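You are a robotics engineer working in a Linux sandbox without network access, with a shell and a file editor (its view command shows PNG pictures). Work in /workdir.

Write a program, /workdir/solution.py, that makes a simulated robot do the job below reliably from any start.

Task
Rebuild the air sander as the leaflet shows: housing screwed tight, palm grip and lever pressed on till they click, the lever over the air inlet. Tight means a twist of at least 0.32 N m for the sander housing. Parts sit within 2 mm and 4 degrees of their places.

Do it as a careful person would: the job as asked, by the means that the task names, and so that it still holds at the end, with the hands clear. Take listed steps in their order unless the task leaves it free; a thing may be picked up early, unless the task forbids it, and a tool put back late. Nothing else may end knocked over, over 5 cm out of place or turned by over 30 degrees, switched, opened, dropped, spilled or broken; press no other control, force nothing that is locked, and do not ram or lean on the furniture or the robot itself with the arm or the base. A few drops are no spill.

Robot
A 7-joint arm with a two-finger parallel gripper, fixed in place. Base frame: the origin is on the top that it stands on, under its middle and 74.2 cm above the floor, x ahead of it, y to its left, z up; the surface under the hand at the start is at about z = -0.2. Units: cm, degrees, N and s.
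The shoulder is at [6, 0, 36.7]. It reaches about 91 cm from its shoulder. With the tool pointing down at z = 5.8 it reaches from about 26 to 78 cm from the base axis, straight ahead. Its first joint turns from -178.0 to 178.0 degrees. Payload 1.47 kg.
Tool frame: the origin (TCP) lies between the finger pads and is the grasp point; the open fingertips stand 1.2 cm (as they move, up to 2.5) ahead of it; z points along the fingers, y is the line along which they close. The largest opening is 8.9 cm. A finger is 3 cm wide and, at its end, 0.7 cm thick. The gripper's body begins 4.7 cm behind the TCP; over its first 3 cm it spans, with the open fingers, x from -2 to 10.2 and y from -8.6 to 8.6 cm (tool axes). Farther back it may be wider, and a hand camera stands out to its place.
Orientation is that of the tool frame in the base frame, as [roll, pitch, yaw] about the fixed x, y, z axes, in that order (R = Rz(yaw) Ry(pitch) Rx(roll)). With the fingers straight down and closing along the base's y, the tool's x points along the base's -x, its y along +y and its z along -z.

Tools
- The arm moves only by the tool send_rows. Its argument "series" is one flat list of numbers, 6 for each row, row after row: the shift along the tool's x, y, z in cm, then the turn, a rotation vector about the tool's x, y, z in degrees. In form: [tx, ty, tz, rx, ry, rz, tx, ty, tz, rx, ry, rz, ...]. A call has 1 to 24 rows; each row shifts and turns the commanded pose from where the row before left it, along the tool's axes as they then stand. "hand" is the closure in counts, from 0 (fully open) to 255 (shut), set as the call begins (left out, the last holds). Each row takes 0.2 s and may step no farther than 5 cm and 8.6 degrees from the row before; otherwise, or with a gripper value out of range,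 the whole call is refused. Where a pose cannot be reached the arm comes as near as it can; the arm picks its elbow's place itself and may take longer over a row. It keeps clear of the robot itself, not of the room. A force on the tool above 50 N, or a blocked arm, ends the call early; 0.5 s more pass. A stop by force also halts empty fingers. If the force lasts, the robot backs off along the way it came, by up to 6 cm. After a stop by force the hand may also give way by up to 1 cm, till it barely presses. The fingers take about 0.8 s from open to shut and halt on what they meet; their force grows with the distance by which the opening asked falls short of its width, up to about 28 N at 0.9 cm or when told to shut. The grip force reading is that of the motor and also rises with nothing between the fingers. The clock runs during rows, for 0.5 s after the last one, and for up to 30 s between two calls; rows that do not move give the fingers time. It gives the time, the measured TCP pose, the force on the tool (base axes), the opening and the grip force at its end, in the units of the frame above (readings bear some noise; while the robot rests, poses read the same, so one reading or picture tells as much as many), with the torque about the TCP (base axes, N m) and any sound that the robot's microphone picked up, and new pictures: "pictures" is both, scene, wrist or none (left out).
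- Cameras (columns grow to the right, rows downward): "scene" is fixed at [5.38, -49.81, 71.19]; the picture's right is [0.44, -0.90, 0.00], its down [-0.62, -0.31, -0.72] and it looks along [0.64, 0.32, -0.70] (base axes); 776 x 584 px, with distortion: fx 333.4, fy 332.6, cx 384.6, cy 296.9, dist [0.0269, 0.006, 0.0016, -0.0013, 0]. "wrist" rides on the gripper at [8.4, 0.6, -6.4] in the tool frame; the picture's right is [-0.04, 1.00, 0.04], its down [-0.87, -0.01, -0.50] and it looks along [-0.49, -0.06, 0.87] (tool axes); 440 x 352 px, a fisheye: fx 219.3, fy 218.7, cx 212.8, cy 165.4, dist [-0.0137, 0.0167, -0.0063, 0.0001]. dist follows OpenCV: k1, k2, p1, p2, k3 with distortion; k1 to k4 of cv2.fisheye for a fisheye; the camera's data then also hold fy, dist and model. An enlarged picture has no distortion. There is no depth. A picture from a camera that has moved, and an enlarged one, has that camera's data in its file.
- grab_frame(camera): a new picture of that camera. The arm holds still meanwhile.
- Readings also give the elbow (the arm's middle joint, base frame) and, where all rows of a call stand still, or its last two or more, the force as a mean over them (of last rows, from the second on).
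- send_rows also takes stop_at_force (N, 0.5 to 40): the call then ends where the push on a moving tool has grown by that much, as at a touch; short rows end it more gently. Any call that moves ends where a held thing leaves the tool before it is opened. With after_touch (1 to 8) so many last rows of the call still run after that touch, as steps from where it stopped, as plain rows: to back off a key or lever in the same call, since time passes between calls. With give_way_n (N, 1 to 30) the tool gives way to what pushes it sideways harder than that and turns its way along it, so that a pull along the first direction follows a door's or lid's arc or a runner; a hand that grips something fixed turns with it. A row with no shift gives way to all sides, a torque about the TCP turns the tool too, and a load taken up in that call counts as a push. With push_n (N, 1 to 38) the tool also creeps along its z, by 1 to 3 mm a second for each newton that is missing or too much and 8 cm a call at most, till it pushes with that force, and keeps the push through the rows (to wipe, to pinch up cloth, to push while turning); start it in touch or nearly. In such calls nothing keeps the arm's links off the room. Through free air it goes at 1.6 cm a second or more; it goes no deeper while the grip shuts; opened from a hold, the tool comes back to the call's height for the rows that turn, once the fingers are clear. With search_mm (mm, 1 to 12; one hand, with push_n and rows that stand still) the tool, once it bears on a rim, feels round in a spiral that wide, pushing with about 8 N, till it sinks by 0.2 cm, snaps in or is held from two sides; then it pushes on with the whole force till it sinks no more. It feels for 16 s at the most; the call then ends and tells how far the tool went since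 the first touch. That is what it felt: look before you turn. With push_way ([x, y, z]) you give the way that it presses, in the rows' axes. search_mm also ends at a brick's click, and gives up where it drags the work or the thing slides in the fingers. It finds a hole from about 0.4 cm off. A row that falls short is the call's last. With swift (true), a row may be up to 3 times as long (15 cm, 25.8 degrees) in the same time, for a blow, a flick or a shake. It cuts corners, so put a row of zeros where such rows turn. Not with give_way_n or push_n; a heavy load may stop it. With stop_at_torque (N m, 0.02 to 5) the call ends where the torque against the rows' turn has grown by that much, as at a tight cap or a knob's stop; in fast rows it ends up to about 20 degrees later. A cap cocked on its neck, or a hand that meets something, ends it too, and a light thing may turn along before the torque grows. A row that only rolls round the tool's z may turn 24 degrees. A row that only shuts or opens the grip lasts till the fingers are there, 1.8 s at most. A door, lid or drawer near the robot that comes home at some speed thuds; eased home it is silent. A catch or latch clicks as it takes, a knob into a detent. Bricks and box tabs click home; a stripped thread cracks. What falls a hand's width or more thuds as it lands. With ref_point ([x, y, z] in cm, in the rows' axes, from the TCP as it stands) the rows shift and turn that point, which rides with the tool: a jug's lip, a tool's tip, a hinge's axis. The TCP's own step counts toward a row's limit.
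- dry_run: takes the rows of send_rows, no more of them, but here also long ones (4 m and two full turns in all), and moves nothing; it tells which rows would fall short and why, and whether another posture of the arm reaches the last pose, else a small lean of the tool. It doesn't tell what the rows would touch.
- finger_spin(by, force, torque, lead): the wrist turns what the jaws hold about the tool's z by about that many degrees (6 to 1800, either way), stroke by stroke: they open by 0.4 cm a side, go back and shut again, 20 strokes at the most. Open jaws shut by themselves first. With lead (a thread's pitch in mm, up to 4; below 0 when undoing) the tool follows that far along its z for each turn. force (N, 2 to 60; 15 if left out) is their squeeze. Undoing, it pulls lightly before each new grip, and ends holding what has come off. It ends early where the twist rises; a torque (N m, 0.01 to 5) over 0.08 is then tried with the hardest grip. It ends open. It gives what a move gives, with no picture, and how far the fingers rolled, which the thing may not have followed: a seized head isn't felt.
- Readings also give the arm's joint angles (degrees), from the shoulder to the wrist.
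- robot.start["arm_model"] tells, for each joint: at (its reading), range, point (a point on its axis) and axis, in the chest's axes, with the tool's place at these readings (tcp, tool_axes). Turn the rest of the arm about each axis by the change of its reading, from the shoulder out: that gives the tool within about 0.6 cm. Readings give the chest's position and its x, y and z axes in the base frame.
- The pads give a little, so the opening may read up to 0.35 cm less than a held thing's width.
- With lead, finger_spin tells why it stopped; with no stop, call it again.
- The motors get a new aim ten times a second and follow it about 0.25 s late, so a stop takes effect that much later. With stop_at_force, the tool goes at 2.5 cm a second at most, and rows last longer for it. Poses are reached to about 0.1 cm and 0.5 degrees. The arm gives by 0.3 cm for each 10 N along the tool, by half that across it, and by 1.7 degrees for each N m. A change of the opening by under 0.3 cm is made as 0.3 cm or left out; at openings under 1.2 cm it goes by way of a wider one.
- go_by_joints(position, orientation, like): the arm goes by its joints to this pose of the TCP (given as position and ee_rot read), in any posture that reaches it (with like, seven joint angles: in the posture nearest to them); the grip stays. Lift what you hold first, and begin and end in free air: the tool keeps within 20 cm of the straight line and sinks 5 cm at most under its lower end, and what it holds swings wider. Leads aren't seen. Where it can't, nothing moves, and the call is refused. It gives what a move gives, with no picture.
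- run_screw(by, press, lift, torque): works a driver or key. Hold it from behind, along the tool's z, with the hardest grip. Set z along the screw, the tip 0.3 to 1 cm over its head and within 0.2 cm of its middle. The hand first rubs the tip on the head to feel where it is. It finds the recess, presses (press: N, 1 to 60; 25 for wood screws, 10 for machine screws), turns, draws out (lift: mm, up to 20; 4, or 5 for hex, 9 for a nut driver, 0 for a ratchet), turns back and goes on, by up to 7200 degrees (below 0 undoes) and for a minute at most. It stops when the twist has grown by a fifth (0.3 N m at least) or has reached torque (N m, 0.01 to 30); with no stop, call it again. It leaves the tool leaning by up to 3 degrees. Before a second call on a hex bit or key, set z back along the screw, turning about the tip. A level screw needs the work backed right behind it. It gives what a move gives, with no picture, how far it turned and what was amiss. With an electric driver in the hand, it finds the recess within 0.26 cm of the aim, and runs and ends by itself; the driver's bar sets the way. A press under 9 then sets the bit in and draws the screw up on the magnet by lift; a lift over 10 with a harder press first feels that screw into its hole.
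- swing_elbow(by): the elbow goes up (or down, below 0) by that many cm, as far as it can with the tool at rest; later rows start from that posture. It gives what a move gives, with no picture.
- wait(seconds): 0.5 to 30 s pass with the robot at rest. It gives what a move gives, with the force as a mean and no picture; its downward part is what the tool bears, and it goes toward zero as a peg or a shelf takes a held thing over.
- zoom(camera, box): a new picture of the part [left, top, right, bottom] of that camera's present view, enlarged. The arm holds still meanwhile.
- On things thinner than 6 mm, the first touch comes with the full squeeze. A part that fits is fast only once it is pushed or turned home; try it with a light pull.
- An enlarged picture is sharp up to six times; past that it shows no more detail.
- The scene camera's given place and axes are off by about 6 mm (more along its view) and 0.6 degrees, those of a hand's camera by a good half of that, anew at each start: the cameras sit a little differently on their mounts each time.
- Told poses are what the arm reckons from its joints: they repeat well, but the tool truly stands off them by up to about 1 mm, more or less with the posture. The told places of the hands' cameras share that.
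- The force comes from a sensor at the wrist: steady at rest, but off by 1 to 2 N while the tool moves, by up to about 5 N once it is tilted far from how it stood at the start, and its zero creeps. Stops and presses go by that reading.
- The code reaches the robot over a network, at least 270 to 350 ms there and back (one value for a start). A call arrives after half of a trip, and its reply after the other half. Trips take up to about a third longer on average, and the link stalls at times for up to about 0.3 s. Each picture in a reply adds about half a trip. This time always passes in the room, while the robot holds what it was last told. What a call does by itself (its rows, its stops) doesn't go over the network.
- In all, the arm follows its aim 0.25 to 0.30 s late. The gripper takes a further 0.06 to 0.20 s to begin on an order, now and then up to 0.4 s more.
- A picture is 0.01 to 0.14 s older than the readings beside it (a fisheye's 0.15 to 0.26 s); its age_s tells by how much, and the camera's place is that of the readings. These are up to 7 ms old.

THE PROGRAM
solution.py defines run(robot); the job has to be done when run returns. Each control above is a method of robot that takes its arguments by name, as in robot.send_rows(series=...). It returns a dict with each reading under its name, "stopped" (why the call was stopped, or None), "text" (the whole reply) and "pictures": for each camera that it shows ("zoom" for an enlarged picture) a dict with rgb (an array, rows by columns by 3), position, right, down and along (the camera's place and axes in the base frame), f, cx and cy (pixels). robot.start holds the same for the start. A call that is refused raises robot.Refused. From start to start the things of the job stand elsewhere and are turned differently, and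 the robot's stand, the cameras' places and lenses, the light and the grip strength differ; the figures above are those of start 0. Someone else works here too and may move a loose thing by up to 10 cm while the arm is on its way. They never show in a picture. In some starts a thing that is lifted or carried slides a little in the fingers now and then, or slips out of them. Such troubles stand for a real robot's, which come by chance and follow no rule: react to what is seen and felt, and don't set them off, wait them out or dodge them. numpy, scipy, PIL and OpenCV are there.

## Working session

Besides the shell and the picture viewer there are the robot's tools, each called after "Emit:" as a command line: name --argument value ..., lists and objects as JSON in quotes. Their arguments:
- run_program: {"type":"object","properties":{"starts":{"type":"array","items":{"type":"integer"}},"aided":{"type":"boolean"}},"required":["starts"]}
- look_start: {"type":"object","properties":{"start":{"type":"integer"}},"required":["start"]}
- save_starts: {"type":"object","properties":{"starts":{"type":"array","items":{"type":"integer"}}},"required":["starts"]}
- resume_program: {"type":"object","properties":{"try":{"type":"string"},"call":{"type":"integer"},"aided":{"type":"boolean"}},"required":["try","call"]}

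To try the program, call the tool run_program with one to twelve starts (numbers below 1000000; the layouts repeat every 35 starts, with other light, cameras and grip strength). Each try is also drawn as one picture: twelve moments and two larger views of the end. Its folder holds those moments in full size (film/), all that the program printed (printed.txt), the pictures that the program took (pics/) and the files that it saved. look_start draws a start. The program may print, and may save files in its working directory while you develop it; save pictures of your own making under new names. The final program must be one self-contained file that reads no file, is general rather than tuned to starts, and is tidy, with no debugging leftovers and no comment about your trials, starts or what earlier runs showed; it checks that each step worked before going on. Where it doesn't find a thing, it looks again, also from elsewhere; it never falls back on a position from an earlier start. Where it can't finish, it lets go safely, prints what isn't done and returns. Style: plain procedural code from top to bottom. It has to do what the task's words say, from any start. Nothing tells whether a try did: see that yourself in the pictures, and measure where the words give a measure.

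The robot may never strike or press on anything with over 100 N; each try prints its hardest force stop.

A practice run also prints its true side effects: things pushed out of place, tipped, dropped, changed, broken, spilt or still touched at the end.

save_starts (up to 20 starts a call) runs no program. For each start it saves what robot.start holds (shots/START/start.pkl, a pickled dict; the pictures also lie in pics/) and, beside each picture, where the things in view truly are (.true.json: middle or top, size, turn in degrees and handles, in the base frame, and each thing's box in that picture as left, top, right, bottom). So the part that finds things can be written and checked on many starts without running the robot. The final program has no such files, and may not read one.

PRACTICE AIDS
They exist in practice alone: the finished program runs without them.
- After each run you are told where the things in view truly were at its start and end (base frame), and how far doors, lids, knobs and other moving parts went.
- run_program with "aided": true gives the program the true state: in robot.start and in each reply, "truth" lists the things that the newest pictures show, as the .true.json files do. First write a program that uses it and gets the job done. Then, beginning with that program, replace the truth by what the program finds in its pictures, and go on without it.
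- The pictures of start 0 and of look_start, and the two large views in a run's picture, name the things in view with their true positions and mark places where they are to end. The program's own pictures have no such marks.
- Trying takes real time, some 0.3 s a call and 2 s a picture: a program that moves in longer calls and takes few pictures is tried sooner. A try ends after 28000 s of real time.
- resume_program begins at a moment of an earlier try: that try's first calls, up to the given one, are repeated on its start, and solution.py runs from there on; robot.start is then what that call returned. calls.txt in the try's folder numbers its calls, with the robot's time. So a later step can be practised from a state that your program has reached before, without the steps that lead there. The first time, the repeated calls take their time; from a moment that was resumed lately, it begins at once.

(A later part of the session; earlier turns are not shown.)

```bash
cd /workdir && cat src/p2_cam.py src/p3_room.py
```

```text
# ---------------------------------------------------------------- pictures

def as_view(picture):
    """A picture with the told pose of its camera."""
    told = shift(*picture["position"])
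    told[:3, :3] = np.transpose([picture["right"], picture["down"], picture["along"]])
    return dict(picture, told=told, soft=cv2.GaussianBlur(picture["rgb"].astype("f"), (0, 0), 0.8))


def eye(view):
    return view["told"] @ world["mount"]


def pixels(view, points):
    """Where points that are given in the camera's frame show in its picture."""
    flat, depth = points[..., :2], points[..., 2:]
    if view.get("model") == "fisheye":
        aside = norm(flat, axis=-1, keepdims=True) + 1e-9
        angle = np.arctan2(aside, depth)
        bent = angle * np.polyval([*view["dist"][::-1], 1], np.minimum(angle, 1.3) ** 2)
        return flat / aside * bent * [view["f"], view["fy"]] + [view["cx"], view["cy"]]
    return flat / np.maximum(depth, 1e-3) * view["f"] + [view["cx"], view["cy"]]


def sample(view, points, image=None):
    """The picture's colours at a grid of points in the base frame; 0 outside of it."""
    at = pixels(view, carried(inv(eye(view)), points)).astype("f")
    return cv2.remap(view["soft"] if image is None else image, at, None, cv2.INTER_LINEAR)


def settle():
    if not arm["steady"]:
        note(arm["robot"].wait(seconds=0.5))
        arm["steady"] = True


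def whole_view():
    settle()
    return as_view(arm["robot"].grab_frame(camera="wrist")["pictures"]["wrist"])


def close_view(point, radius):
    """An enlarged picture of what lies within a radius of a point."""
    settle()
    lens = arm["lens"]
    size = np.array(lens["rgb"].shape[1::-1])
    seen = carried(inv(arm["pose"] @ arm["camera"] @ world["mount"]), point)
    half = np.clip(lens["f"] * np.arctan2(radius, norm(seen)), 30, size.min() / 2)
    middle = np.clip(pixels(lens, seen), half, size - half)
    box = np.r_[middle - half, middle + half].tolist()
    return as_view(arm["robot"].zoom(camera="wrist", box=box)["pictures"]["zoom"])


def look_down_on(point, distance, apart=0):
    """Brings the camera as steeply over a point as it can, at least so far from where it is."""
    set_opening(WIDEST)
    camera = pointing_down(0, 18) @ shift(*-arm["camera"][:3, 3])
    poses = np.array([shift(*point) @ spin("z", bearing(point)) @ spin("y", slant) @ spin("z", turn)
                      @ shift(0, 0, distance) @ camera
                      for slant in (0, -12, 12, -24, 24, -36, 36, -48)
                      for turn in (0, 45, -45, 90, -90, 135, -135, 165, -165)])
    poses = poses[norm(((poses - arm["pose"]) @ arm["camera"])[:, :3, 3], axis=1) >= apart]
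    gaps = clearance(postures(poses), arm["width"])
    return any(travel(pose) for pose in poses[gaps > 1.5][:3])


def table_grid(middle, half, cell):
    """Level points around a point, with rows along y and columns along x."""
    steps = np.arange(-round(half / cell), round(half / cell) + 1) * cell
    x, y = np.meshgrid(steps, steps)
    return np.dstack([x, y, 0 * x]) + middle


def ramp(value, low, high):
    return np.clip((value - low) / (high - low), 0, 1).astype("f")


def tones(rgb):
    """Redness, blueness and brightness, as logarithms."""
    red, green, blue = np.moveaxis(np.log(rgb + 10.0), -1, 0)
    return red - green, blue - green, green


def colours(view):
    """How well each pixel matches each colour class, judged against the table's green."""
    if "colours" not in view:
        red, blue, light = tones(view["soft"])
        green = (red < -0.1) & (blue < 0) & (red + blue < -0.25)
        if green.mean() > 0.1:
            world["green"] = [np.median(tone[green]) for tone in (red, blue, light)]
        r, b, level = world["green"]
        like = (red * r + blue * b) / (r * r + b * b)
        unlike = abs(red * b - blue * r) / (r * r + b * b)
        table = ramp(like, 0.4, 0.7) * ramp(unlike / np.maximum(like, 1), 0.6, 0.35)
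        warm = ramp(red - blue, 0.25, 0.5) * ramp(red, -0.15, -0.03)
        cold = ramp(blue - red, 0.2, 0.4) * ramp(blue, 0, 0.15)
        plain = (1 - table) * (1 - warm) * (1 - cold)
        dark = ramp(light - level, -0.5, -0.75)
        view["colours"] = dict(
            table=table, warm=warm, blue=cold, black=plain * dark, grey=plain * (1 - dark),
            red=ramp(red, 0.05, 0.3) * ramp(blue, -0.45, -0.25), orange=warm * ramp(red, 0.3, 0.45),
            brown=ramp(red, 0.35, 0.5), any=1 - table)
    return view["colours"]


def lumps(mask):
    """The connected pieces of a mask, the largest first."""
    labels, _ = ndimage.label(mask)
    return [labels == i + 1 for i in np.argsort(-np.bincount(labels.ravel())[1:])[:40]]


def hull_of(mask, corners=None):
    """The filled convex hull of a mask, or of some corners in a mask of that shape."""
    corners = np.argwhere(mask)[:, ::-1] if corners is None else corners
    hull = cv2.convexHull(corners.round().astype(np.int32))
    return cv2.fillConvexPoly(np.zeros(mask.shape[:2], np.uint8), hull, 1) > 0


def covered(view, points):
    """The pixels that the hull of some points covers."""
    return hull_of(view["rgb"], pixels(view, carried(inv(eye(view)), points)))


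def outside(shapes, x, y):
    """How far points lie outside of rings (inner, outer) and boxes (left, right, near, far)."""
    away = np.hypot(x, y)
    return np.min([np.maximum(s[0] - away, away - s[1]) if len(s) == 2
                   else np.max([s[0] - x, x - s[1], s[2] - y, y - s[3]], 0) for s in shapes], 0)


def mean_over(image, kernel):
    return cv2.filter2D(image, -1, kernel / kernel.sum(), borderType=cv2.BORDER_CONSTANT)


def best_match(view, grid, colour, shapes, headings, allowed=1):
    """The score and the pose of the place on a grid where a coloured shape shows best."""
    cell = grid[0, 1, 0] - grid[0, 0, 0]
    match, other, table = (sample(view, grid, image) for image in (
        colours(view)[colour], 1 - colours(view)[colour], colours(view)["table"]))
    size = 1.2 * abs(np.hstack(shapes)).max() + 1.6
    around = table_grid(0, size, cell / world["scale"])
    best = 0.0, None
    for heading in headings:
        away = outside(shapes, *np.moveaxis(carried(spin("z", -heading), around), -1, 0)[:2])
        score = mean_over(match, ramp(away, cell / 2, -cell / 2)) * allowed
        score *= mean_over(other, abs(away - 0.35) < 0.25) ** 2
        score *= ramp(mean_over(table, abs(away - 1.2) < 0.3), -0.3, 0.7)
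        if score.max() > best[0]:
            best = score.max(), shift(*grid.reshape(-1, 3)[score.argmax()]) @ spin("z", heading)
    return best


# ---------------------------------------------------------------- fitting shapes to pictures

def circle(radius, height, contrast=(0, 0, 0), arc=(0, 360), count=48):
    """An outline: rows of point, tangent and the colour step to look for (zeros: any)."""
    angle = np.radians(np.linspace(*arc, 2 * count + 1)[1::2])
    x, y, zero = np.cos(angle), np.sin(angle), 0 * angle
    return np.c_[radius * x, radius * y, zero + height, -y, x, zero, np.tile(contrast, (count, 1))]


def line(start, end, contrast=(0, 0, 0), count=8):
    """A straight outline; the colour step is from its right side to its left."""
    points = np.linspace(start, end, count + 2)[1:-1]
    return np.c_[points, np.tile([*np.subtract(end, start), *contrast], (count, 1))]


def find_edges(view, outline, pose, span):
    """Looks across an outline, posed in the camera's frame, for the nearest strong edges."""
    at = pixels(view, carried(pose, outline[:, :3]))
    along = pixels(view, carried(pose, outline[:, :3] + 1e-3 * outline[:, 3:6])) - at
    normal = along[:, ::-1] * [-1, 1] / (norm(along, axis=1, keepdims=True) + 1e-12)
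    steps = np.arange(-span - 1, span + 1.01, 0.5)
    strip = cv2.remap(view["soft"], (at[:, None] + normal[:, None] * steps[:, None]).astype("f"),
                      None, cv2.INTER_CUBIC, borderMode=cv2.BORDER_REPLICATE)
    change, contrast = strip[:, :-2] - strip[:, 2:], outline[:, None, 6:]
    slope = np.where(contrast.any(2), (change * contrast).sum(2), norm(change, axis=2))
    peaks = slope * (slope == ndimage.maximum_filter1d(slope, 3))
    best = np.argmax(peaks[:, 1:-1] * np.exp(-0.5 * (steps[2:-2] / span) ** 2), 1)
    before, peak, after = (slope[np.arange(len(at)), best + i] for i in range(3))
    nudge = np.clip(0.5 * (before - after) / np.minimum(before - 2 * peak + after, -1e-6), -1, 1)
    inside = ((at > 3) & (at < np.array(view["rgb"].shape[1::-1]) - 4)).all(1)
    strength = peak / np.sqrt(strip.mean((1, 2)).clip(0) + 5)
    weight = inside * ramp(strength, 0.2, 0.7) * (peak >= np.maximum(before, after))
    return at + (steps[best + 2] + 0.5 * nudge)[:, None] * normal, normal, weight


def fit_edges(views, outlines, posed, x, spans, spread):
    """Adjusts x till the outlines, at posed(x, view) in each camera's frame, lie on edges.

    Gives x and, for each point of the outlines, whether an edge was found there.
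    """
    first = x = np.array(x, float)

    def gaps(x):
        return np.concatenate([
            ((pixels(view, carried(posed(x, view), outline[:, :3])) - at) * normal).sum(1)
            for view, outline, (at, normal, _) in zip(views, outlines, edges)])

    for span in spans:
        edges = [find_edges(view, outline, posed(x, view), span)
                 for view, outline in zip(views, outlines)]
        weight = np.concatenate([found[2] for found in edges])
        x = least_squares(lambda x: np.r_[gaps(x) * weight, (x - first) / spread], x, loss="cauchy",
                          f_scale=max(0.5, span / 5), x_scale="jac", max_nfev=12).x
    return x, (weight > 0.2) & (abs(gaps(x)) < 1.5)


def fit_silhouettes(views, masks, points, posed, x, spread):
    """Adjusts x till the posed points reach as far in every direction as the masks do.

    Gives x and the mean misfit in pixels.
    """
    first = x = np.array(x, float)
    ways = circle(1, 0)[:, :2].T
    extents = [(np.argwhere(mask)[:, ::-1] @ ways).max(0) + 0.3 for mask in masks]

    def gaps(x):
        return np.concatenate([(pixels(view, carried(posed(x, view), points)) @ ways).max(0) - extent
                               for view, extent in zip(views, extents)])

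    for loss, width in (("soft_l1", 3), ("cauchy", 1)):
        x = least_squares(lambda x: np.r_[gaps(x), (x - first) / spread], x, loss=loss,
                          f_scale=width, x_scale="jac", max_nfev=30).x
    return x, abs(gaps(x)).mean()


# ---------------------------------------------------------------- the fixture and the room

def spot_fixture(view, around):
    """The place of a yellow ring on a blue plate with bare table around it, or None."""
    grid = table_grid([*around[:2], world["table"] + 0.7], 48, 0.2)
    away = norm(table_grid(0, 10, 0.2), axis=-1)
    blue, warm, table = (sample(view, grid, colours(view)[name]) for name in ("blue", "warm", "table"))
    score = mean_over(1 - table, away < 6) * ramp(mean_over(blue, abs(away - 5) < 1), 0, 0.4)
    score *= mean_over(1 - blue, away < 3.6) * ramp(mean_over(warm, abs(away - 3.4) < 0.6), 0, 0.2)
    score *= ramp(mean_over(table, away > 9), 0.2, 0.6) * (abs(reach(grid) - 52) < 26)
    log("fixture", grid.reshape(-1, 3)[score.argmax()], score.max())  #D
    return grid.reshape(-1, 3)[score.argmax()] - [0, 0, 0.7] if score.max() > 0.4 else None


def find_fixture(scene):
    """Looks first where the room's camera is aimed, then to both sides of that."""
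    aim = scene["position"] - scene["along"] * scene["position"][2] / scene["along"][2]
    for side in (0, 40, -40, 80, -80, 20, -20):
        way = spin("z", np.clip(bearing(aim) + side, -80, 80))
        place = carried(shift(*arm["shoulder"][:2], 0) @ way, [52, 0, 0])
        for _ in range(2):
            seen = place is not None and look_down_on(place, SURVEY_DISTANCE)
            place = spot_fixture(whole_view(), place) if seen else None
        if place is not None:
            return place
    return None


def survey(middle):
    """Wide and enlarged pictures from above a point and from a ring around it."""
    ring = carried(shift(*middle) @ spin("z", bearing(middle) - 30), circle(29, 0, count=6)[:, :3])
    wide, close = [], []
    for point in [*ring, middle]:
        if look_down_on(point, SURVEY_DISTANCE) or look_down_on(point, SURVEY_DISTANCE + 10):
            wide.append(whole_view())
            close.append((close_view(point, 21), point, 22))
    return wide, close


def fixture_outline(view, foot):
    """The edges of the shaft's tip, the flange and the yellow pad that a view can show."""
    sight = foot - eye(view)[:3, 3]
    far, aside = direction(sight), norm(sight[:2])
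    half = 180 - np.degrees(np.arccos(min(1, 2.4 / aside)))
    bright, yellow = (0.33, 0.33, 0.33), (0.5, 0.5, -1)
    edges = [circle(2.36, 3.94, bright, (far - half, far + half)), circle(0.464, 8.59, count=36),
             circle(3.54, 0.69, yellow, (far + 100, far + 260) if aside > 3 else (0, 360))]
    if aside > 3:
        edges.append(circle(2.35, 3.38, bright, (far + half + 10, far + 350 - half), 30))
    return np.vstack(edges)


def measure_fixture(guess):
    """Finds the fixture's place and scale, and how the camera truly sits on the hand."""
    over = shift(*-arm["camera"][:2, 3], 0)
    steep, slanted = [], []
    for turn, height, offset in ((0, 26, over), (-120, 15.5, over), (-120, 14.5, None), (0, 14.5, None),
                                 (0, 15.5, over), (120, 24, over), (120, 15.5, over), (120, 14.5, None)):
        pose = above(shift(*guess), height) @ pointing_down(bearing(guess) + turn)
        if travel(pose if offset is None else pose @ offset):
            view = close_view(guess + [0, 0, 4], 4.2)
            (slanted if offset is None else steep).append(view)
    if len(steep) < 3 or not slanted:
        return False

    return fit_fixture(steep, slanted, guess)


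def mounted(x):
    """The camera's true pose against its told one, for a shift across the tool and a turn."""
    return moved(np.r_[[x[0], x[1], 0] @ arm["camera"][:3, :3], x[2:5]])


def fit_fixture(steep, slanted, guess):
    def posed(x, view):
        return inv(view["told"] @ mounted(x)) @ shift(*x[5:8]) @ np.diag([x[8], x[8], x[8], 1])

    pads = [(colours(view)["warm"] > 0.7) & covered(view, circle(4.9, 0.7)[:, :3] + guess)
            for view in steep]
    if not all(pad.any() for pad in pads):
        return False
    spread = np.r_[[0.3] * 5, 2, 2, 1, 0.05]
    x, misfit = fit_silhouettes(steep, pads, circle(3.54, 0.69)[:, :3], posed,
                                np.r_[np.zeros(5), guess, 1.05], spread / 3)
    log("coarse", x, misfit)  #D
    views = steep + slanted
    x, found = fit_edges(views, [fixture_outline(view, x[5:8]) for view in views], posed, x,
                         (14, 10, 7, 5, 3, 2, 2), spread)
    log("fine", x, found.mean())  #D
    world.update(mount=mounted(x), foot=x[5:8], table=x[7], scale=x[8])
    return misfit < 5 and found.mean() > 0.5


def on_shaft(height, heading=0.0):
    """The pose on the shaft's axis at a nominal height over the table."""
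    return above(shift(*world["foot"]), height * world["scale"]) @ spin("z", heading)


def touch_shaft():
    """Ties the heights in the pictures to the fingertips, by a light touch on the shaft's tip."""
    tip = above(on_shaft(SHAFT_TOP), fingertip(0)) @ pointing_down(bearing(world["foot"]))
    set_opening(0)
    if not travel(above(tip, 2), ["fixture"]):
        return False
    touched = not rise(-3.5, 0.2, stop_at_force=3)
    settle()
    error = arm["pose"][2, 3] - tip[2, 3]
    log("touch", error, arm["force"])  #D
    rise(4)
    set_opening(WIDEST)
    world["mount"] = shift(*-error * arm["camera"][2, :3]) @ world["mount"]
    world["foot"][2] = world["table"] = world["table"] + error
    return touched


def map_room(views):
    """Maps the bulky things: space is free where some picture shows the table through it."""
    floor = table_grid(world["foot"], 66, ROOM_CELL)
    levels = np.arange(0, ROOM_HEIGHT + 15, ROOM_CELL)[:, None, None]
    cells = np.vstack([floor + [0, 0, level] for level in levels.ravel()])
    free = np.any([sample(view, cells, cv2.erode(colours(view)["table"], None)) > 0.5
                   for view in views], 0).reshape(-1, *floor.shape[:2]) | (levels > ROOM_HEIGHT)
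    away = (floor - world["foot"])[..., :2]
    taken = hull_of(lumps(free[0])[0]) & ~free[0] & (reach(floor) > 27) & (norm(away, axis=-1) > 9)
    solid = levels < np.zeros(taken.shape)
    for rank, lump in enumerate(lumps(ndimage.binary_opening(taken))):
        thing = ndimage.binary_dilation(hull_of(lump), iterations=4) & ~free
        if rank == 0:
            # The largest is the leaflet, which leans back from its front edge.
            ways = circle(1, 0, count=360)[:, :2]
            front = (away[lump] @ ways.T).min(0)
            solid |= thing & (levels < 2.2 * (away @ ways[front.argmax()] - front.max() + 0.5))
        elif thing[:round(12 / ROOM_CELL)].all(0).any():
            solid |= thing
    world["room"] = (ndimage.distance_transform_edt(~solid.T) - 0.3) * ROOM_CELL
    world.update({"room corner": floor[0, 0], "floor": floor, "bare": free[0]})


def block_fixture(radius, top):
    """Lets the work on the fixture count as a post of that nominal size."""
    x, y, z = on_shaft(top)[:3, 3]
    world["blocks"]["fixture"] = [(x, y, 0, 0, 0, radius * world["scale"], z)]


def block_plate(view):
    """Lets the fixture's plate and its clamps count as blocks."""
    _, pose = best_match(view, table_grid(world["foot"], 11, 0.2), "any", [(-6.7, 6.7, -4.7, 4.7)],
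                         range(0, 180, 3))
    world["blocks"]["plate"] = [
        (*world["foot"][:2], heading_of(pose), length, width, 0, world["table"] + top)
        for length, width, top in world["scale"] * np.array([(6.5, 4.5, 1.1), (5.6, 2.5, 2.2)])]
```

```bash
cd /workdir && cat src/p4_parts.py src/p5_handle.py
```

```text
# ---------------------------------------------------------------- finding and measuring parts

def sized(pose):
    """A pose that also brings nominal sizes to their true scale."""
    return pose @ np.diag([world["scale"]] * 3 + [1])


def middle_of(name, pose):
    return carried(sized(pose), [0, 0, PARTS[name].height / 2])


def corners(name):
    """Points that span a part's body, then those of the housing's inlet."""
    length, radius, height = PARTS[name][:3]
    rim = circle(radius, 0, count=12)[:, :3]
    if length:
        rim = np.array([(x, y, 0) for x in np.linspace(-length, length, 6) for y in (-radius, radius)])
    extra = [(5.9, 0, 4.5), (3, -1, 5.5), (3, 1, 3.5)] if name == "housing" else []
    return np.array([*rim, *(rim + [0, 0, height]), *extra])


def remember(name, pose):
    """Keeps a part's pose, and blocks that cover it."""
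    world["parts"][name], world["blocks"][name] = pose, []
    points = carried(sized(pose), corners(name))
    disc = not PARTS[name].length and abs(pose[2, 2]) > 0.9
    for group, rounded in ((points[:24], disc), (points[24:], False))[:1 + (name == "housing")]:
        middle, size, heading = cv2.minAreaRect(group[:, :2].astype("f"))
        shape = (0, 0, 0.52 * max(size)) if rounded else (size[0] / 2, size[1] / 2, 0)
        top = group[:, 2].max() + 1.2 * (name == "holder")
        world["blocks"][name].append((*middle, heading, *shape, top))


def stances(name):
    """The ways a part may rest: its pose on the table, and the level and shape of what shows."""
    _, radius, height, _, face = PARTS[name]
    ways = [(np.eye(4), 5.8 if name == "housing" else height, face)]
    if name == "housing":
        body = [(-3.3, 2.5, -2.7, 2.7), (2.4, 3.2, -2.2, 2.2)]
        ways += [(shift(-3.3, 0, radius) @ spin("y", 90) @ spin("z", 67 * side), radius,
                  body + [(0.5, 1.9, *sorted([2.6 * side, 4 * side]))]) for side in (-1, 1)]
    return ways


def spot(name, view, middle, half):
    """The score and the rough pose of what looks most like a part, around a point in a view."""
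    best = 0.0, None
    for rest, level, shapes in stances(name):
        round_face = all(len(shape) == 2 for shape in shapes)
        headings = [0] if round_face else range(0, 180 if len(shapes) == 1 else 360, 10)
        cell = 0.125 if round_face or abs(np.hstack(shapes)).max() < 2 else 0.25
        grid = table_grid([*middle[:2], world["table"] + level * world["scale"]], half, cell)
        off_shaft = norm((grid - world["foot"])[..., :2], axis=-1) > 3.5
        score, pose = best_match(view, grid, PARTS[name].colour, shapes, headings, off_shaft)
        if score > best[0]:
            best = score, sized(pose) @ above(rest, -level) @ inv(sized(np.eye(4)))
    return best


def take_stock(views):
    """Notes where the loose parts show clearly, in some views with their middles and half widths."""
    for name in world["loose"]:
        score, pose = max((spot(name, *view) for view in views), key=lambda found: found[0])
        if score > 0.55:
            remember(name, pose)


def outline(name, camera):
    """The edges of a part that show from a place in its own frame."""
    length, radius, height, colour, face = PARTS[name]
    front, back = direction(camera) + np.array([[-60, 60], [95, 265]])
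    steep = norm(camera[:2]) < 0.25 * camera[2]
    if "bearing" in name:
        seal = np.array(BLUE if colour == "blue" else RED)
        edges = [circle(face[0][1] - 0.005, height, seal), circle(0.69, height, -seal)]
    elif name == "lower plate":
        edges = [circle(0.527, 1.2), circle(2.313, 1.46, GREY)]
    elif name == "upper plate":
        edges = [circle(2.305, 1.1, WARM, (0, 360) if steep else back), circle(0.527, 0.766, count=32),
                 circle(1.12, 1.2, ANY, front, 16), circle(2.315, 0, ANY, front, 0 if steep else 24)]
    elif name == "cylinder":
        edges = [circle(2.055, height, GREY), circle(1.74, height, np.negative(GREY))]
        edges[1][:, 0] += 0.12
    elif name == "palm grip":
        edges = [circle(0.8, height, count=32)]
        edges += [circle(2.68, 0.45, DARK)] if steep else [circle(2.69, 0, DARK, front, 24),
                                                          circle(2.45, height, DARK, back, 24)]
    elif name == "rotor":
        edges = [circle(0.502, 1.81, count=30), circle(radius, 0, DARK, front, 0 if steep else 20)]
        for slot in range(0, 360, 72):
            ends = carried(spin("z", slot), [(x, y, 1.78) for y in (-0.17, 0.17) for x in (0.7, 1.5)])
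            edges += [line(*ends[:2], count=5), line(*ends[2:], count=5),
                      circle(1.522, height, ANY, (slot + 14, slot + 58), 6)]
    elif name == "housing":
        edges = [circle(0.734, 6.93), circle(radius, 0, WARM, front, 0 if steep else 24),
                 circle(radius, 5.7, WARM, (0, 360) if steep else back)]
        edges += [line((2.9, -0.72, 4.5), (4.1, -0.72, 4.5), WARM, 16),
                  line((4.1, 0.72, 4.5), (2.9, 0.72, 4.5), WARM, 16)]
    else:
        profile = [(-length, height), (0, height), (length, height)]
        contrast = {"warm": WARM, "brown": ANY, "grey": GREY}[colour]
        if name == "lever":
            profile, radius = [(-3.19, height), (-0.2, height), (3.52, 0.2)], 0.71
        rim = [(x, -radius, z) for x, z in profile] + [(x, radius, z) for x, z in profile[::-1]]
        edges = [line(a, b, contrast, 12) for a, b in zip(rim, rim[1:] + rim[:1])]
        edges += [line(rim[1], rim[4], count=12)] * (name == "lever")
    return np.vstack(edges)


def measure(name, views, guess, spread, turns=(0,), spans=(14, 9, 5, 3, 2)):
    """Fits a part's edges to some views. Gives the share of them that was found, and its pose.

    The told places of later views may be a little off against the first.
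    """
    def posed(x, view):
        return sized(inv(eye(view)) @ shift(*x[6:] * (view is not views[0]), 0) @ first @ moved(x))

    best = 0.0, guess
    for turn in turns:
        first = guess @ spin("z", turn)
        outlines = [outline(name, carried(inv(first), eye(view)[:3, 3])) for view in views]
        x, found = fit_edges(views, outlines, posed, np.zeros(8), spans, np.r_[spread, 0.1, 0.1])
        share = found.mean() - min(0.15, 0.01 * norm(x[3:5])) - (norm(x[:3]) > 3)
        if share > best[0]:
            best = share, first @ moved(x)
    _fit(views, name, guess, best)  #D
    return best


def part_view(name, pose):
    length, radius, height = PARTS[name][:3]
    return close_view(middle_of(name, pose), 1.1 * max(length, radius, height) + 1)


def inspect(name, place):
    """Looks for a part around a place, and measures it from two sides. Its pose, or None."""
    if not look_down_on(place, LOOK_DISTANCE):
        return None
    wide = close_view(place, 14)
    take_stock([(wide, place, 14)])
    score, pose = spot(name, wide, place, 14)
    log("spot", name, score)  #D
    if score < 0.25:
        return None
    if norm((middle_of(name, pose) - place)[:2]) > 4:
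        look_down_on(middle_of(name, pose), LOOK_DISTANCE)
    views = world["views"] = [part_view(name, pose)]
    if lean(pose) > 45:
        score, pose = spot(name, views[0], middle_of(name, pose), 9)
        return pose if score > 0.45 else None
    if look_down_on(middle_of(name, pose), LOOK_DISTANCE, apart=10):
        views.append(part_view(name, pose))
    turns = {"rotor": range(0, 72, 12), "cylinder": range(0, 360, 90), "holder": (-4, 0, 4),
             "lever": (-3, 3, 177, 183)}
    found, pose = measure(name, views, pose, (0.3, 0.3, 0.05, 1, 1, 20), turns.get(name, (0,)))
    log("inspect", name, found, pose[:3, 3] - [0, 0, world["table"]], lean(pose), _err(name, pose))  #D
    if lean(pose) < 6 and pose[2, 3] < world["table"] + 0.5:
        pose = shift(*middle_of(name, pose)[:2], world["table"]) @ spin("z", heading_of(pose))
    return pose if found > 0.45 and score + found > 1.1 else None


def locate(name):
    """Finds a part: first where it was last seen, then all over the table. Its pose, or None."""
    last = middle_of(name, world["parts"].get(name, on_shaft(0)))
    leads = [(1.0, last)] if name in world["parts"] else []
    points = world["floor"][2::22, 2::22][hull_of(world["bare"])[2::22, 2::22]]
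    points = sorted(points[abs(reach(points) - 52) < 36], key=lambda point: -norm(point - last))
    while leads or points:
        leads.sort(key=lambda lead: lead[0])
        if leads and (leads[-1][0] > 0.55 or not points):
            pose = inspect(name, np.r_[leads.pop()[1][:2], world["table"] + 1])
            if pose is not None:
                remember(name, pose)
                return pose
            continue
        point = points.pop()
        log("EV s")  #D
        if look_down_on(point, SURVEY_DISTANCE):
            score, pose = spot(name, close_view(point, 21), point, 22)
            if score > 0.3:
                leads.append((score, middle_of(name, pose)))
    return None


# ---------------------------------------------------------------- picking up and putting down

def width_of(name):
    return 2 * PARTS[name].radius * world["scale"]


def opening_for(width):
    return min(width + 1.2, WIDEST)


def holding(width):
    return abs(arm["width"] - width) < max(0.2, 0.25 * width)


def grasp_at(point, heading, tilt, roll, width):
    """The tool pose with the low end of the pads at a point, or as near as the table allows."""
    tip = fingertip(width)
    pose = shift(*point) @ pointing_down(heading, tilt, roll) @ shift(np.clip(tilt / 20, -1, 1), 0, 0.5 - tip)
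    ends = [(x, y * (width / 2 + 1.3), tip) for x in (-1.5, 1.5) for y in (-1, 1)]
    return above(pose, max(0, world["table"] + 0.15 - carried(pose, ends)[:, 2].min()))


def best_of(poses, costs, opening, skip):
    """The index of the tool pose with the least cost and room to spare, or None."""
    gaps = room_at(poses, opening, skip)
    costs = np.where(gaps > 0.15, costs - 60 * np.minimum(gaps, 1.2), np.inf)
    return None if np.isinf(costs.min()) else costs.argmin()


def look_again(name, pose):
    """The pose of a part from where the hand hovers, or None if it is no longer there."""
    view = part_view(name, pose)
    if lean(pose) > 45 or name == "holder":
        shown = covered(view, carried(sized(pose), corners(name)[:24]))
        share = colours(view)[PARTS[name].colour][shown].sum() / max(shown.sum(), 1)
        log("again", name, share)  #D
        return pose if share > 0.6 else None
    found, now = measure(name, [view], pose, (0.2, 0.2, 0.003, 0.05, 0.05, 5), spans=(12, 7, 4, 2))
    log("again", name, found, (now - pose)[:3, 3], lean(now))  #D
    if found < 0.4 or norm((now - pose)[:3, 3]) > 0.5:
        return None
    return shift(*(now - pose)[:2, 3], 0) @ pose


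def pick_up(name, pose, grasp, opening, skip):
    """Grips a part and lifts it. Gives its pose in the tool's frame, or None."""
    set_opening(WIDEST)
    if not travel(above(grasp, HOVER)):
        log("EV noway")  #D
        return None
    now = look_again(name, pose)
    if now is None:
        log("EV gone")  #D
        return None
    way = (now - pose + grasp - arm["pose"])[:3, 3]
    slide(way * [1, 1, 0.2], hand=counts(opening))
    if not rise(0.8 * way[2], 0.4, stop_at_force=4):
        rise(0.15)
    if arm["pose"][2, 3] - grasp[2, 3] < 1.3:
        send(np.zeros((4, 6)), hand=255)
    else:
        opening = 0
    held = inv(arm["pose"]) @ now
    gripped = 0.1 < arm["width"] < opening
    if gripped and rise(1.2, 0.4) and rise(HOVER - 1.2, 1.2) and arm["width"] > 0.1:
        world["blocks"].pop(name, None)
        arm["load"] = [np.c_[carried(sized(held), corners(name)), np.full(len(corners(name)), 0.3)]]
        return held
    log("EV nogrip")  #D
    let_go()
    rise(grasp[2, 3] + HOVER - arm["aim"][2, 3])
    return None


def let_go(room=1.2):
    send(np.zeros((4, 6)), hand=counts(arm["width"] + room))
    arm["load"] = []


def free_places(name, stance):
    """Poses on the table for a part that rests as in stance, the handiest first."""
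    middle = middle_of(name, stance) * [1, 1, 0]
    inland = ndimage.distance_transform_edt(hull_of(lumps(world["bare"])[0])) * ROOM_CELL > 10
    spots = world["floor"][::3, ::3][(inland & (abs(reach(world["floor"]) - 46) < 22))[::3, ::3]]
    turns = np.repeat([np.arange(-180, 180, 22.5)], len(spots), 0).ravel()
    poses = np.tile([spin("z", turn) @ shift(*-middle) @ stance for turn in turns[:16]], (len(spots), 1, 1))
    poses[:, :2, 3] += np.repeat(spots[:, :2], 16, 0)
    points = (sized(poses) @ np.c_[corners(name), np.ones(len(corners(name)))].T)[:, :3].swapaxes(1, 2)
    cost = 0.2 * norm(points.mean(1) - middle, axis=1) + 0.005 * abs(turns)
    cost += (abs(reach(points) - 46) - 19).clip(0).max(1)
    gaps = distance_to_things(points * [1, 1, 0], [name]).min(1)
    cost += (3.5 - gaps).clip(0)
    cost += (14 - distance_to_things(points.mean(1) + [0, 0, 15], [name])).clip(0)
    cost[gaps < 1] = np.inf
    return poses[np.argsort(cost)[:320]]


def set_down(name, held, places, later=()):
    """Puts the held part at the first of some places with room for that, and for a later grasp."""
    opening = opening_for(arm["width"])
    gaps = room_at(places @ inv(held), opening)
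    for grasps in later:
        gaps = np.minimum(gaps, np.max([room_at(places @ grasp, opening) for grasp in grasps], 0))
    for place in places[np.argsort(-np.minimum(gaps, 1.5), kind="stable")[:3]]:
        if arm["width"] > 0.1 and travel(above(place @ inv(held), HOVER)):
            break
    if arm["width"] > 0.1:
        lowest = carried(sized(arm["pose"] @ held), corners(name))[:, 2].min()
        rise(world["table"] - lowest - 0.4, 0.25, stop_at_force=3)
    remember(name, arm["pose"] @ held)
    let_go()
    slide(HOVER * (np.array([0, 0, 0.5]) - arm["aim"][:3, 2]), 1.5)


def loose_grasps(name, pose):
    """Grasps at any tilt for moving a part as it lies, and what each of them costs."""
    point, width = middle_of(name, pose), width_of(name)
    tilts = (0, 10, -10, 20, -20, 30, -30, 40, 50, 60)
    if PARTS[name].length or lean(pose) > 45:
        along = direction(pose[:3, 0 if PARTS[name].length else 2])
        ways = [(along + back + askew, tilt, roll, abs(tilt) + 2 * abs(askew) + 2 * abs(roll))
                for back in (0, 180) for askew in (0, 15, -15, 30, -30, 45, -45) for tilt in tilts
                for roll in ((0,) if PARTS[name].length else (0, 15, -15, 30, -30))]
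    else:
        ways = [(bearing(point) + turn, tilt, 0, abs(tilt) + 0.1 * abs(turn))
                for turn in range(-165, 180, 15) for tilt in tilts]
    point = carried(sized(pose), {"housing": [0, 0, 2.1], "lever": [SOCKET, 0, 0]}.get(name, [0, 0, 0.5]))
    deeper = shift(0, 0, 0.6 * (name == "housing"))
    return [grasp_at(point, *way[:3], width) @ deeper for way in ways], np.array(ways)[:, 3]


def move_part(name, pose, places, later=()):
    """Lifts a part as it lies and puts it down elsewhere. False if there is no way to grip it."""
    grasps, costs = loose_grasps(name, pose)
    spare = min(width_of(name) + 2.6, WIDEST)
    for opening in (spare, opening_for(width_of(name))):
        best = best_of(grasps, costs, opening, [name])
        if best is not None:
            log("move", name, "cost", costs[best], "opening", opening)  #D
            held = pick_up(name, pose, grasps[best], opening, [name])
            if held is not None:
                set_down(name, held, places, later)
            return True
    return False


def stand_housing(pose):
    """Stands the lying housing on its open end, or first lays it where the hand has room for that."""
    toward_mouth, width = direction(-pose[:3, 2]), width_of("housing")
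    point = carried(sized(pose), [0, 0, 2.4]) - [0, 0, 0.5]
    grasps = [grasp_at(point, toward_mouth, 50, 0, width), grasp_at(point, toward_mouth + 180, -35, 0, width)]
    best = best_of(grasps, np.array([0, 50]), width + 1.8, ["housing"])
    if best is None:
        return move_part("housing", pose, free_places("housing", pose), [inv(pose) @ grasps])
    held = pick_up("housing", pose, grasps[best], width + 1.8, ["housing"])
    if held is not None:
        top = inv(on_shaft(0)) @ working_grasps("housing", on_shaft(0))[:2]
        set_down("housing", held, free_places("housing", shift(*point[:2], world["table"])), [top])
    return True


def key_point(name, pose):
    """The point of a part's underside that has to find its seat."""
    return carried(sized(pose), [SOCKET * (name == "lever"), 0, 0])


def working_grasps(name, pose):
    """The upright grasps with which a part can be put in its place."""
    turns = {"lever": (0, 180), "vane": (0,), "housing": (180, 0, 155, -155, 25, -25)}
    height = SEATS[name].hold * world["scale"] + fingertip(width_of(name))
    return np.array([shift(*key_point(name, pose) + [0, 0, height]) @ pointing_down(heading_of(pose) + turn)
                     @ shift(-1.05 * (name == "vane"), 0, 0) for turn in turns.get(name, range(0, 360, 15))])


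def plan_transfer(name, poses, homes):
    """The best part pose, grasp and home among the given ones, or None if none is in reach."""
    width, skip = opening_for(width_of(name)), [name, "holder"][:1 + (name == "vane")]
    wanted = bearing(world["foot"]) + 90 * (name == "housing")
    options = [(pose, grasp) for pose in poses for grasp in working_grasps(name, pose)]
    ends = [min(homes, key=lambda home: abs(wrap(heading_of(home @ inv(pose) @ grasp) - wanted)))
            for pose, grasp in options]
    tools = [end @ inv(levelled(pose)) @ grasp for end, (pose, grasp) in zip(ends, options)]
    grasps = np.array(options)[:, 1]
    costs = 0.2 * abs(wrap(heading_of(grasps) - bearing(grasps[:, :3, 3])))
    costs += 100 * (name == "housing") * abs(np.sin(np.radians(heading_of(grasps) - heading_of(poses[0]))))
    costs[room_at(tools, width, ["fixture"]) < 0.15] = np.inf
    best = best_of(grasps, costs, width, skip)
    return None if best is None else (*options[best], ends[best], tools[best])


def levelled(pose):
    return shift(*pose[:3, 3]) @ spin("z", heading_of(pose))
```

```bash
cd /workdir && cat src/p6_job.py src/dev.py
```

```text
# ---------------------------------------------------------------- putting parts on the work

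def height_of(point):
    """The nominal height of a point over the table."""
    return (point[2] - world["table"]) / world["scale"]


def sink_to(point, height, step, force):
    """Lowers the tool till a point of its frame is at a nominal height, or till it touches."""
    way = (height - height_of(carried(arm["pose"], point))) * world["scale"]
    rise(way, step, stop_at_force=force)
    return height_of(carried(arm["pose"], point))


def line_up(point, target):
    """Brings a point of the tool's frame down to a target, taking out the arm's lag on the way."""
    for height, gain in ((0.9, 1), (0.45, 0.7), (0, 0.7)):
        miss = target + [0, 0, height] - carried(arm["pose"], point)
        if not slide(miss * [gain, gain, 1], 0.5, stop_at_force=5):
            break
    log("lined up", 10 * (target - carried(arm["pose"], point)))  #D


def check_hold(name, held):
    """Measures how the part sits between the fingers. None if it does not sit fit to be put in."""
    pose = levelled(arm["pose"] @ shift(0, -key_point(name, held)[1], 0) @ held)
    if PARTS[name].length:
        pose = pose @ spin("z", -wrap(heading_of(pose) - heading_of(arm["pose"]), 180))
    if name in ("vane", "housing"):
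        part_view(name, pose); log("in hand", name, _err(name, pose))  #D
        return inv(arm["pose"]) @ pose
    found, now = measure(name, [part_view(name, pose)], pose, (0.1, 0.1, 0.1, 0.5, 0.5, 5))
    log("in hand", name, found, "d", np.round(10 * (inv(arm["pose"]) @ (now - pose))[:3, 3], 1), "axis",  #D
        np.degrees((inv(arm["pose"]) @ now)[:2, 2]).round(1), _err(name, now))  #D
    return inv(arm["pose"]) @ now if found > 0.35 and lean(now) < 4 else None


def insert(name, held, home):
    """Lowers the held part onto the work and feels around if it catches. True if it went in."""
    seat, key = SEATS[name], key_point(name, held)
    target = np.r_[key_point(name, home)[:2], on_shaft(seat.meets + 0.3)[2, 3]]
    for aside in FEELING:
        line_up(key, target + arm["aim"][:3, :2] @ aside)
        height = sink_to(key, seat.entered - 0.25, 0.2, 4)
        if height < seat.entered:
            height = sink_to(key, seat.home - 0.1, 0.25, 7 if "bearing" in name else 3)
        log("insert", name, height, aside)  #D
        if height < seat.entered or not holding(width_of(name)):
            return holding(width_of(name))
        rise(target[2] + 1.3 - carried(arm["pose"], key)[2], 1)
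    return False


def bring(name, poses, homes):
    """Takes a part from one of its poses to one of its homes, and lets go there.

    True if it went in, False if not, and None if there is no upright grasp for it.
    """
    plan = plan_transfer(name, poses, homes)
    if plan is None:
        return None
    pose, grasp, home, tool = plan
    held = pick_up(name, pose, grasp, opening_for(width_of(name)), [name])
    if held is None:
        return False
    hover = above(tool, (max(SEATS[name].meets, SHAFT_TOP) - SEATS[name].home) * world["scale"] + 2)
    sits = check_hold(name, held) if travel(hover) and holding(width_of(name)) else None
    done = sits is not None and insert(name, sits, home)
    if done or arm["width"] < 0.1:
        let_go(0.6 if name == "vane" else 1.0)
    rise(max(0.5, hover[2, 3] - arm["aim"][2, 3]))
    if arm["load"]:
        log("EV aside")  #D
        set_down(name, held, free_places(name, levelled(pose)))
    return done


def put_on(name, homes):
    """Finds a part, makes it handy where need be, and puts it on the work."""
    for _ in range(8):
        pose = locate(name)
        if pose is None:
            return False
        if lean(pose) > 45:
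            possible = stand_housing(pose)
        else:
            done = bring(name, [pose], homes) if lean(pose) < 6 else None
            if done:
                world["loose"].discard(name)
                return True
            possible = done is False or move_part(name, pose, free_places(name, pose))
        if not possible:
            return False
    return False


def clicked():
    return "snap" in arm["heard"] or "click" in arm["heard"]


def press(name, force, heading=None):
    """Pushes a part with the fingertips till it clicks, or bears that force at home.

    Gives by how much its top then stands proud.
    """
    seat = SEATS[name]
    top, tip = seat.home + PARTS[name].height, [0, 0, fingertip(seat.astride)]
    start = on_shaft(max(top + 0.6, SHAFT_TOP + 0.9))
    heading = bearing(world["foot"]) if heading is None else heading
    if not travel(above(start, tip[2] + 1.3) @ pointing_down(heading), ["fixture"]):
        return np.inf
    set_opening(seat.astride)
    line_up(tip, start[:3, 3])
    arm["heard"] = ""
    proud = sink_to(tip, top - 0.6, 0.25, 3) - top
    for _ in range(32):
        log("press", name, proud, arm["force"])  #D
        if clicked() or proud < -0.4 or arm["force"][2] > (force if proud < 0.12 else 37):
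            break
        slide([*0.015 * arm["force"][:2], -0.3], 0.15)
        proud = height_of(carried(arm["pose"], tip)) - top
    rise(start[2, 3] + tip[2] + 1.5 - arm["aim"][2, 3], 1)
    return proud


def fit_disc(name, force, headings=range(0, 360, 10)):
    """Puts a round part on the shaft and makes sure that it is home."""
    for _ in range(3):
        if not put_on(name, [on_shaft(SEATS[name].home, heading) for heading in headings]):
            return False
        proud = press(name, force)
        log("RESULT", name, proud, arm["heard"])  #D
        if proud > -0.4:
            return proud < 0.5
    return False


def redness(view, pose, point):
    """How red a view is around a nominal point of a part."""
    return tones(sample(view, carried(sized(pose), table_grid(point, 0.1, 0.05))))[0].mean()


def rotor_slots():
    """The directions of the rotor's empty slots, seen from above; None if it cannot be made out."""
    rotor = on_shaft(SEATS["rotor"].home)
    if not look_down_on(middle_of("rotor", rotor), 18):
        return None
    view = part_view("rotor", rotor)
    found, rotor = measure("rotor", [view], rotor, (0.05, 0.05, 0.003, 0.05, 0.05, 20), range(0, 72, 9),
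                           (9, 5, 3, 2))
    slots = np.arange(0, 360, 72)
    red = np.array([redness(view, rotor @ spin("z", slot), [1.12, 0, 1.79]) for slot in slots])
    log("slots", found, heading_of(rotor), 10 * (rotor - on_shaft(5.28))[:3, 3], red)  #D
    return heading_of(rotor) + slots[red < 0.25] if found > 0.4 else None


def standing_vanes(holder):
    """The poses of the vanes in the holder, each both ways round."""
    poses = []
    for along in np.arange(-2, 3) * VANE_PITCH:
        if all(redness(view, holder, [along, 0, 2.08]) > redness(view, holder, [along, 1.4, 1]) + 0.15
               for view in world["views"]):
            foot = shift(*carried(sized(holder), [along, 0, 0.29]))
            poses += [foot @ spin("z", heading_of(holder) + turn) for turn in (90, -90)]
    log("vanes", len(poses) // 2)  #D
    return poses


def fit_vanes():
    """Fills the rotor's five slots."""
    for _ in range(16):
        slots = rotor_slots()
        if slots is None or not len(slots):
            return slots is not None
        homes = [on_shaft(SEATS["vane"].home, slot + 180) @ shift(-1.11 * world["scale"], 0, 0)
                 for slot in slots]
        holder = locate("holder")
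        poses = [] if holder is None else standing_vanes(holder)
        if not poses:
            return False
        if bring("vane", poses, homes) is None:
            world.setdefault("holder's place", holder)
            grasps = [inv(holder) @ working_grasps("vane", pose)[0] for pose in poses]
            if not move_part("holder", holder, free_places("holder", holder), [grasps[:2], grasps[-2:]]):
                return False
    return False


def return_holder():
    """Puts the holder back if it had to be moved into reach."""
    place = world.get("holder's place")
    for _ in range(0 if place is None else 3):
        pose = locate("holder")
        if pose is None:
            return False
        askew = wrap(heading_of(pose) - heading_of(place), 180)
        if norm((pose - place)[:3, 3]) < 2.5 and abs(askew) < 15:
            return True
        move_part("holder", pose, np.array([place, place @ spin("z", 180)]))
    return place is None


def turn_housing(height):
    """Grips the housing, turns it by up to half a turn and lets go. Gives the greatest twist felt."""
    hover = above(working_grasps("housing", on_shaft(height, bearing(world["foot"]) - 90))[0], 2.8)
    if not swing(hover, postures([hover])[0]):
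        return None
    if not slide((above(hover, -2.8) - arm["pose"])[:3, 3], 0.5, stop_at_force=8):
        return None
    idle = arm["twist"]
    send(np.zeros((3, 6)), hand=255)
    tightening = send([[0, 0, 0, 0, 0, 7.5]] * 24, push_n=4, stop_at_torque=0.15)["stopped"]
    twist = arm["twist"] - idle
    for _ in range(18):
        if not (tightening or twist > 0.12) or twist > AMPLY_TIGHT:
            break
        send([[0, 0, 0, 0, 0, 2], np.zeros(6)])
        twist = max(twist, arm["twist"] - idle)
    turned = (heading_of(hover) - heading_of(arm["pose"]) + 20) % 360 - 20
    log("stroke", turned, twist, tightening)  #D
    let_go()
    rise(2.8)
    send([[0, 0, 0, 0, 0, -turned / 12]] * 12)
    return twist


def screw_housing():
    """Puts the housing over the motor and turns it till it is tight and down."""
    if not put_on("housing", [on_shaft(SEATS["housing"].home, turn) for turn in range(0, 360, 2)]):
        return False
    block_fixture(6, 11.5)
    for stroke in range(14):
        twist = turn_housing(max(3.85 - 0.075 * stroke, SEATS["housing"].home))
        if twist is None or twist > 0.15:
            break
    rise(5)
    proud = press("housing", -5)  #D
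    log("RESULT housing", proud, twist)  #D
    return twist is not None and twist > TIGHT and abs(proud) < 0.2


def fit_palm_grip():
    return fit_disc("palm grip", 37)


def fit_lever():
    """Presses the lever on with its thin end over the inlet."""
    housing = on_shaft(SEATS["housing"].home)
    if not look_down_on(on_shaft(8)[:3, 3], 26):
        return False
    view = part_view("housing", housing)
    _, rough = best_match(view, table_grid(on_shaft(8)[:3, 3], 7, 0.1), "orange",
                          [(3.3, 4.3, -0.7, 0.7)], range(0, 360, 4), norm(table_grid(0, 7, 0.1), axis=-1) < 0.15)
    log("inlet", _, heading_of(rough), _err("housing", on_shaft(3.35, heading_of(rough))))  #D
    inlet = heading_of(rough)
    if not put_on("lever", [on_shaft(SEATS["lever"].home, inlet) @ shift(-SOCKET * world["scale"], 0, 0)]):
        return False
    proud = press("lever", 37, bearing(world["foot"]) + wrap(inlet - bearing(world["foot"]), 180))
    log("RESULT lever", proud, arm["heard"])  #D
    return abs(proud) < 0.3


# ---------------------------------------------------------------- the job

def get_ready(robot):
    """Finds and measures the fixture, the parts and what stands around them."""
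    start = robot.start
    arm.update(robot=robot, model=start["arm_model"], chest=start["chest position"], heard="", load=[])
    arm["shoulder"] = np.add(arm["chest"], arm["model"]["point"][0])
    note(start)
    arm["lens"] = as_view(start["pictures"]["wrist"])
    arm.update(aim=arm["pose"], camera=inv(arm["pose"]) @ arm["lens"]["told"])
    stand = [(0, 4, 0, 14.3, 17.3, 0, 10), (*arm["shoulder"][:2], 0, 0, 0, 6.5, 43)]
    world.clear()
    world.update(mount=np.eye(4), table=0.0, scale=1.05, blocks={"stand": stand}, parts={},
                 loose=set(PARTS) - {"vane"})
    rise(max(0, 42 - arm["aim"][2, 3]), 4)
    world["foot"] = find_fixture(start["pictures"]["scene"])
    if world["foot"] is None:
        return False
    wide, close = survey(world["foot"])
    block_fixture(4, 10)
    map_room(wide)
    if not measure_fixture(world["foot"]) or not touch_shaft():
        return False
    map_room(wide)
    block_fixture(2.7, SHAFT_TOP)
    block_plate(close[-1][0])
    take_stock(close)
    return True


def run(robot):
    steps = [
        ("finding the fixture", lambda: get_ready(robot)),
        ("large bearing", lambda: fit_disc("large bearing", 28)),
        ("lower end plate", lambda: fit_disc("lower plate", -5)),
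        ("rotor", lambda: fit_disc("rotor", -5, bearing(world["foot"]) + np.arange(36, 360, 72))),
        ("cylinder", lambda: fit_disc("cylinder", -5)),
        ("vanes", fit_vanes),
        ("upper end plate", lambda: fit_disc("upper plate", -5)),
        ("small bearing", lambda: fit_disc("small bearing", 28)),
        ("housing", screw_housing),
        ("palm grip", fit_palm_grip),
        ("lever", fit_lever),
        ("putting the vane holder back", return_holder),
    ]
    for number, (name, step) in enumerate(steps):
        log("=====", name); arm["tag"] = name  #D
        if not step():
            print("Not done:", ", ".join(name for name, _ in steps[number:]))
            break
    else:
        print("The sander is rebuilt.")
    if "scale" in world and world["foot"] is not None:
        look_down_on(world["foot"], SURVEY_DISTANCE)
        _final()  #D




# ---- dev harness
import pickle as _pk, time as _tm, traceback as _tb
_L=[]; _N=[0]
np.set_printoptions(suppress=True,linewidth=200,precision=3)
def _f(a):
    if isinstance(a,(float,np.floating)): return f'{a:.3f}'
    return str(a)
def log(*a):
    with open('log.txt','a') as f: print(*[_f(x) for x in a],file=f)
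_SK=('time_s','position','ee_rot','ft_force','torque','width','finger_force','joint angles','elbow','chest position','chest axes','mean force',"joints allow a turn about the tool's z of")
class _Spy:
    def __init__(s,r): s.r=r; s.start=r.start; s.Refused=r.Refused
    def __getattr__(s,n):
        def call(**k):
            _N[0]+=1
            try: r=getattr(s.r,n)(**k)
            except s.r.Refused as e: log(f'#{_N[0]} REFUSED',n,k,e); raise
            if r.get('pictures'):
                for c,p in r['pictures'].items():
                    p['i']=len(_L); p=dict(p); p['jpg']=cv2.imencode('.png',p.pop('rgb'))[1]
                    p.update(truth=r.get('truth'),pose=arm.get('pose'),width=arm.get('width'),tag=arm.get('tag',''),call=_N[0],mount=world.get('mount'),scale=world.get('scale'),table=world.get('table'),foot=world.get('foot')); _L.append(p); arm['truth']=r.get('truth')
                log(f'#{_N[0]} pic {len(_L)-1}',n,arm.get('tag',''))
            elif 'position' in r:
                ex=' | '.join(l for l in r['text'].split('\n') if l.split(':')[0] not in _SK).replace("stops so far: 1, the hardest at 50 N","").replace("the force on the tool changed by as much as was asked; the commanded pose now lies on the row's line, as far along as the tool got",'TOUCH')
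                log(f"#{_N[0]} {r['time_s']}",n[:4],r['position'],'F',r['ft_force'],'Tz',r['torque'][2],'w',r['width'],np.round(r['joint angles']).astype(int) if n[0]=='g' else {a:b for a,b in k.items() if a not in('series','seconds')} or '',ex)
            return r
        return call
_TN={'lower plate':'lower end plate','upper plate':'upper end plate','rotor':'slotted rotor','cylinder':'motor cylinder','vane':'rotor vane','holder':'vane holder','housing':'sander housing','lever':'throttle lever'}
def _fit(views,name,guess,best):
    import sys
    for v in views: _L[v['i']].setdefault('fits',[]).append((name,sys._getframe(2).f_code.co_name,guess,*best))
def _err(name,pose):
    T=[t for t in arm.get('truth') or [] if t['name']==_TN.get(name,name)]
    if not T: return ''
    m=middle_of(name,pose); t=min(T,key=lambda t:norm(m-t['centre']))
    if name=='housing': m=carried(sized(pose),[1.62,0,3.78])
    return f"TRUE err {np.round(10*(m-t['centre']),1)} yaw {wrap(heading_of(pose)-t['yaw'],{'rotor':72,'vane':180,'holder':180}.get(name,360)):.0f} tilt {t['tilt']}"
def _final():
    arm['tag']='final'; close_view(on_shaft(8)[:3,3],9)
_run=run
def run(robot):
    try: _run(_Spy(robot))
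    except BaseException: log(_tb.format_exc()); raise
    finally:
        log('cpu',_tm.process_time()); _pk.dump((_L,{k:v for k,v in world.items() if k!='room'},{k:v for k,v in arm.items() if k in('model','chest','shoulder','camera')}),open('log.pkl','wb'))
```

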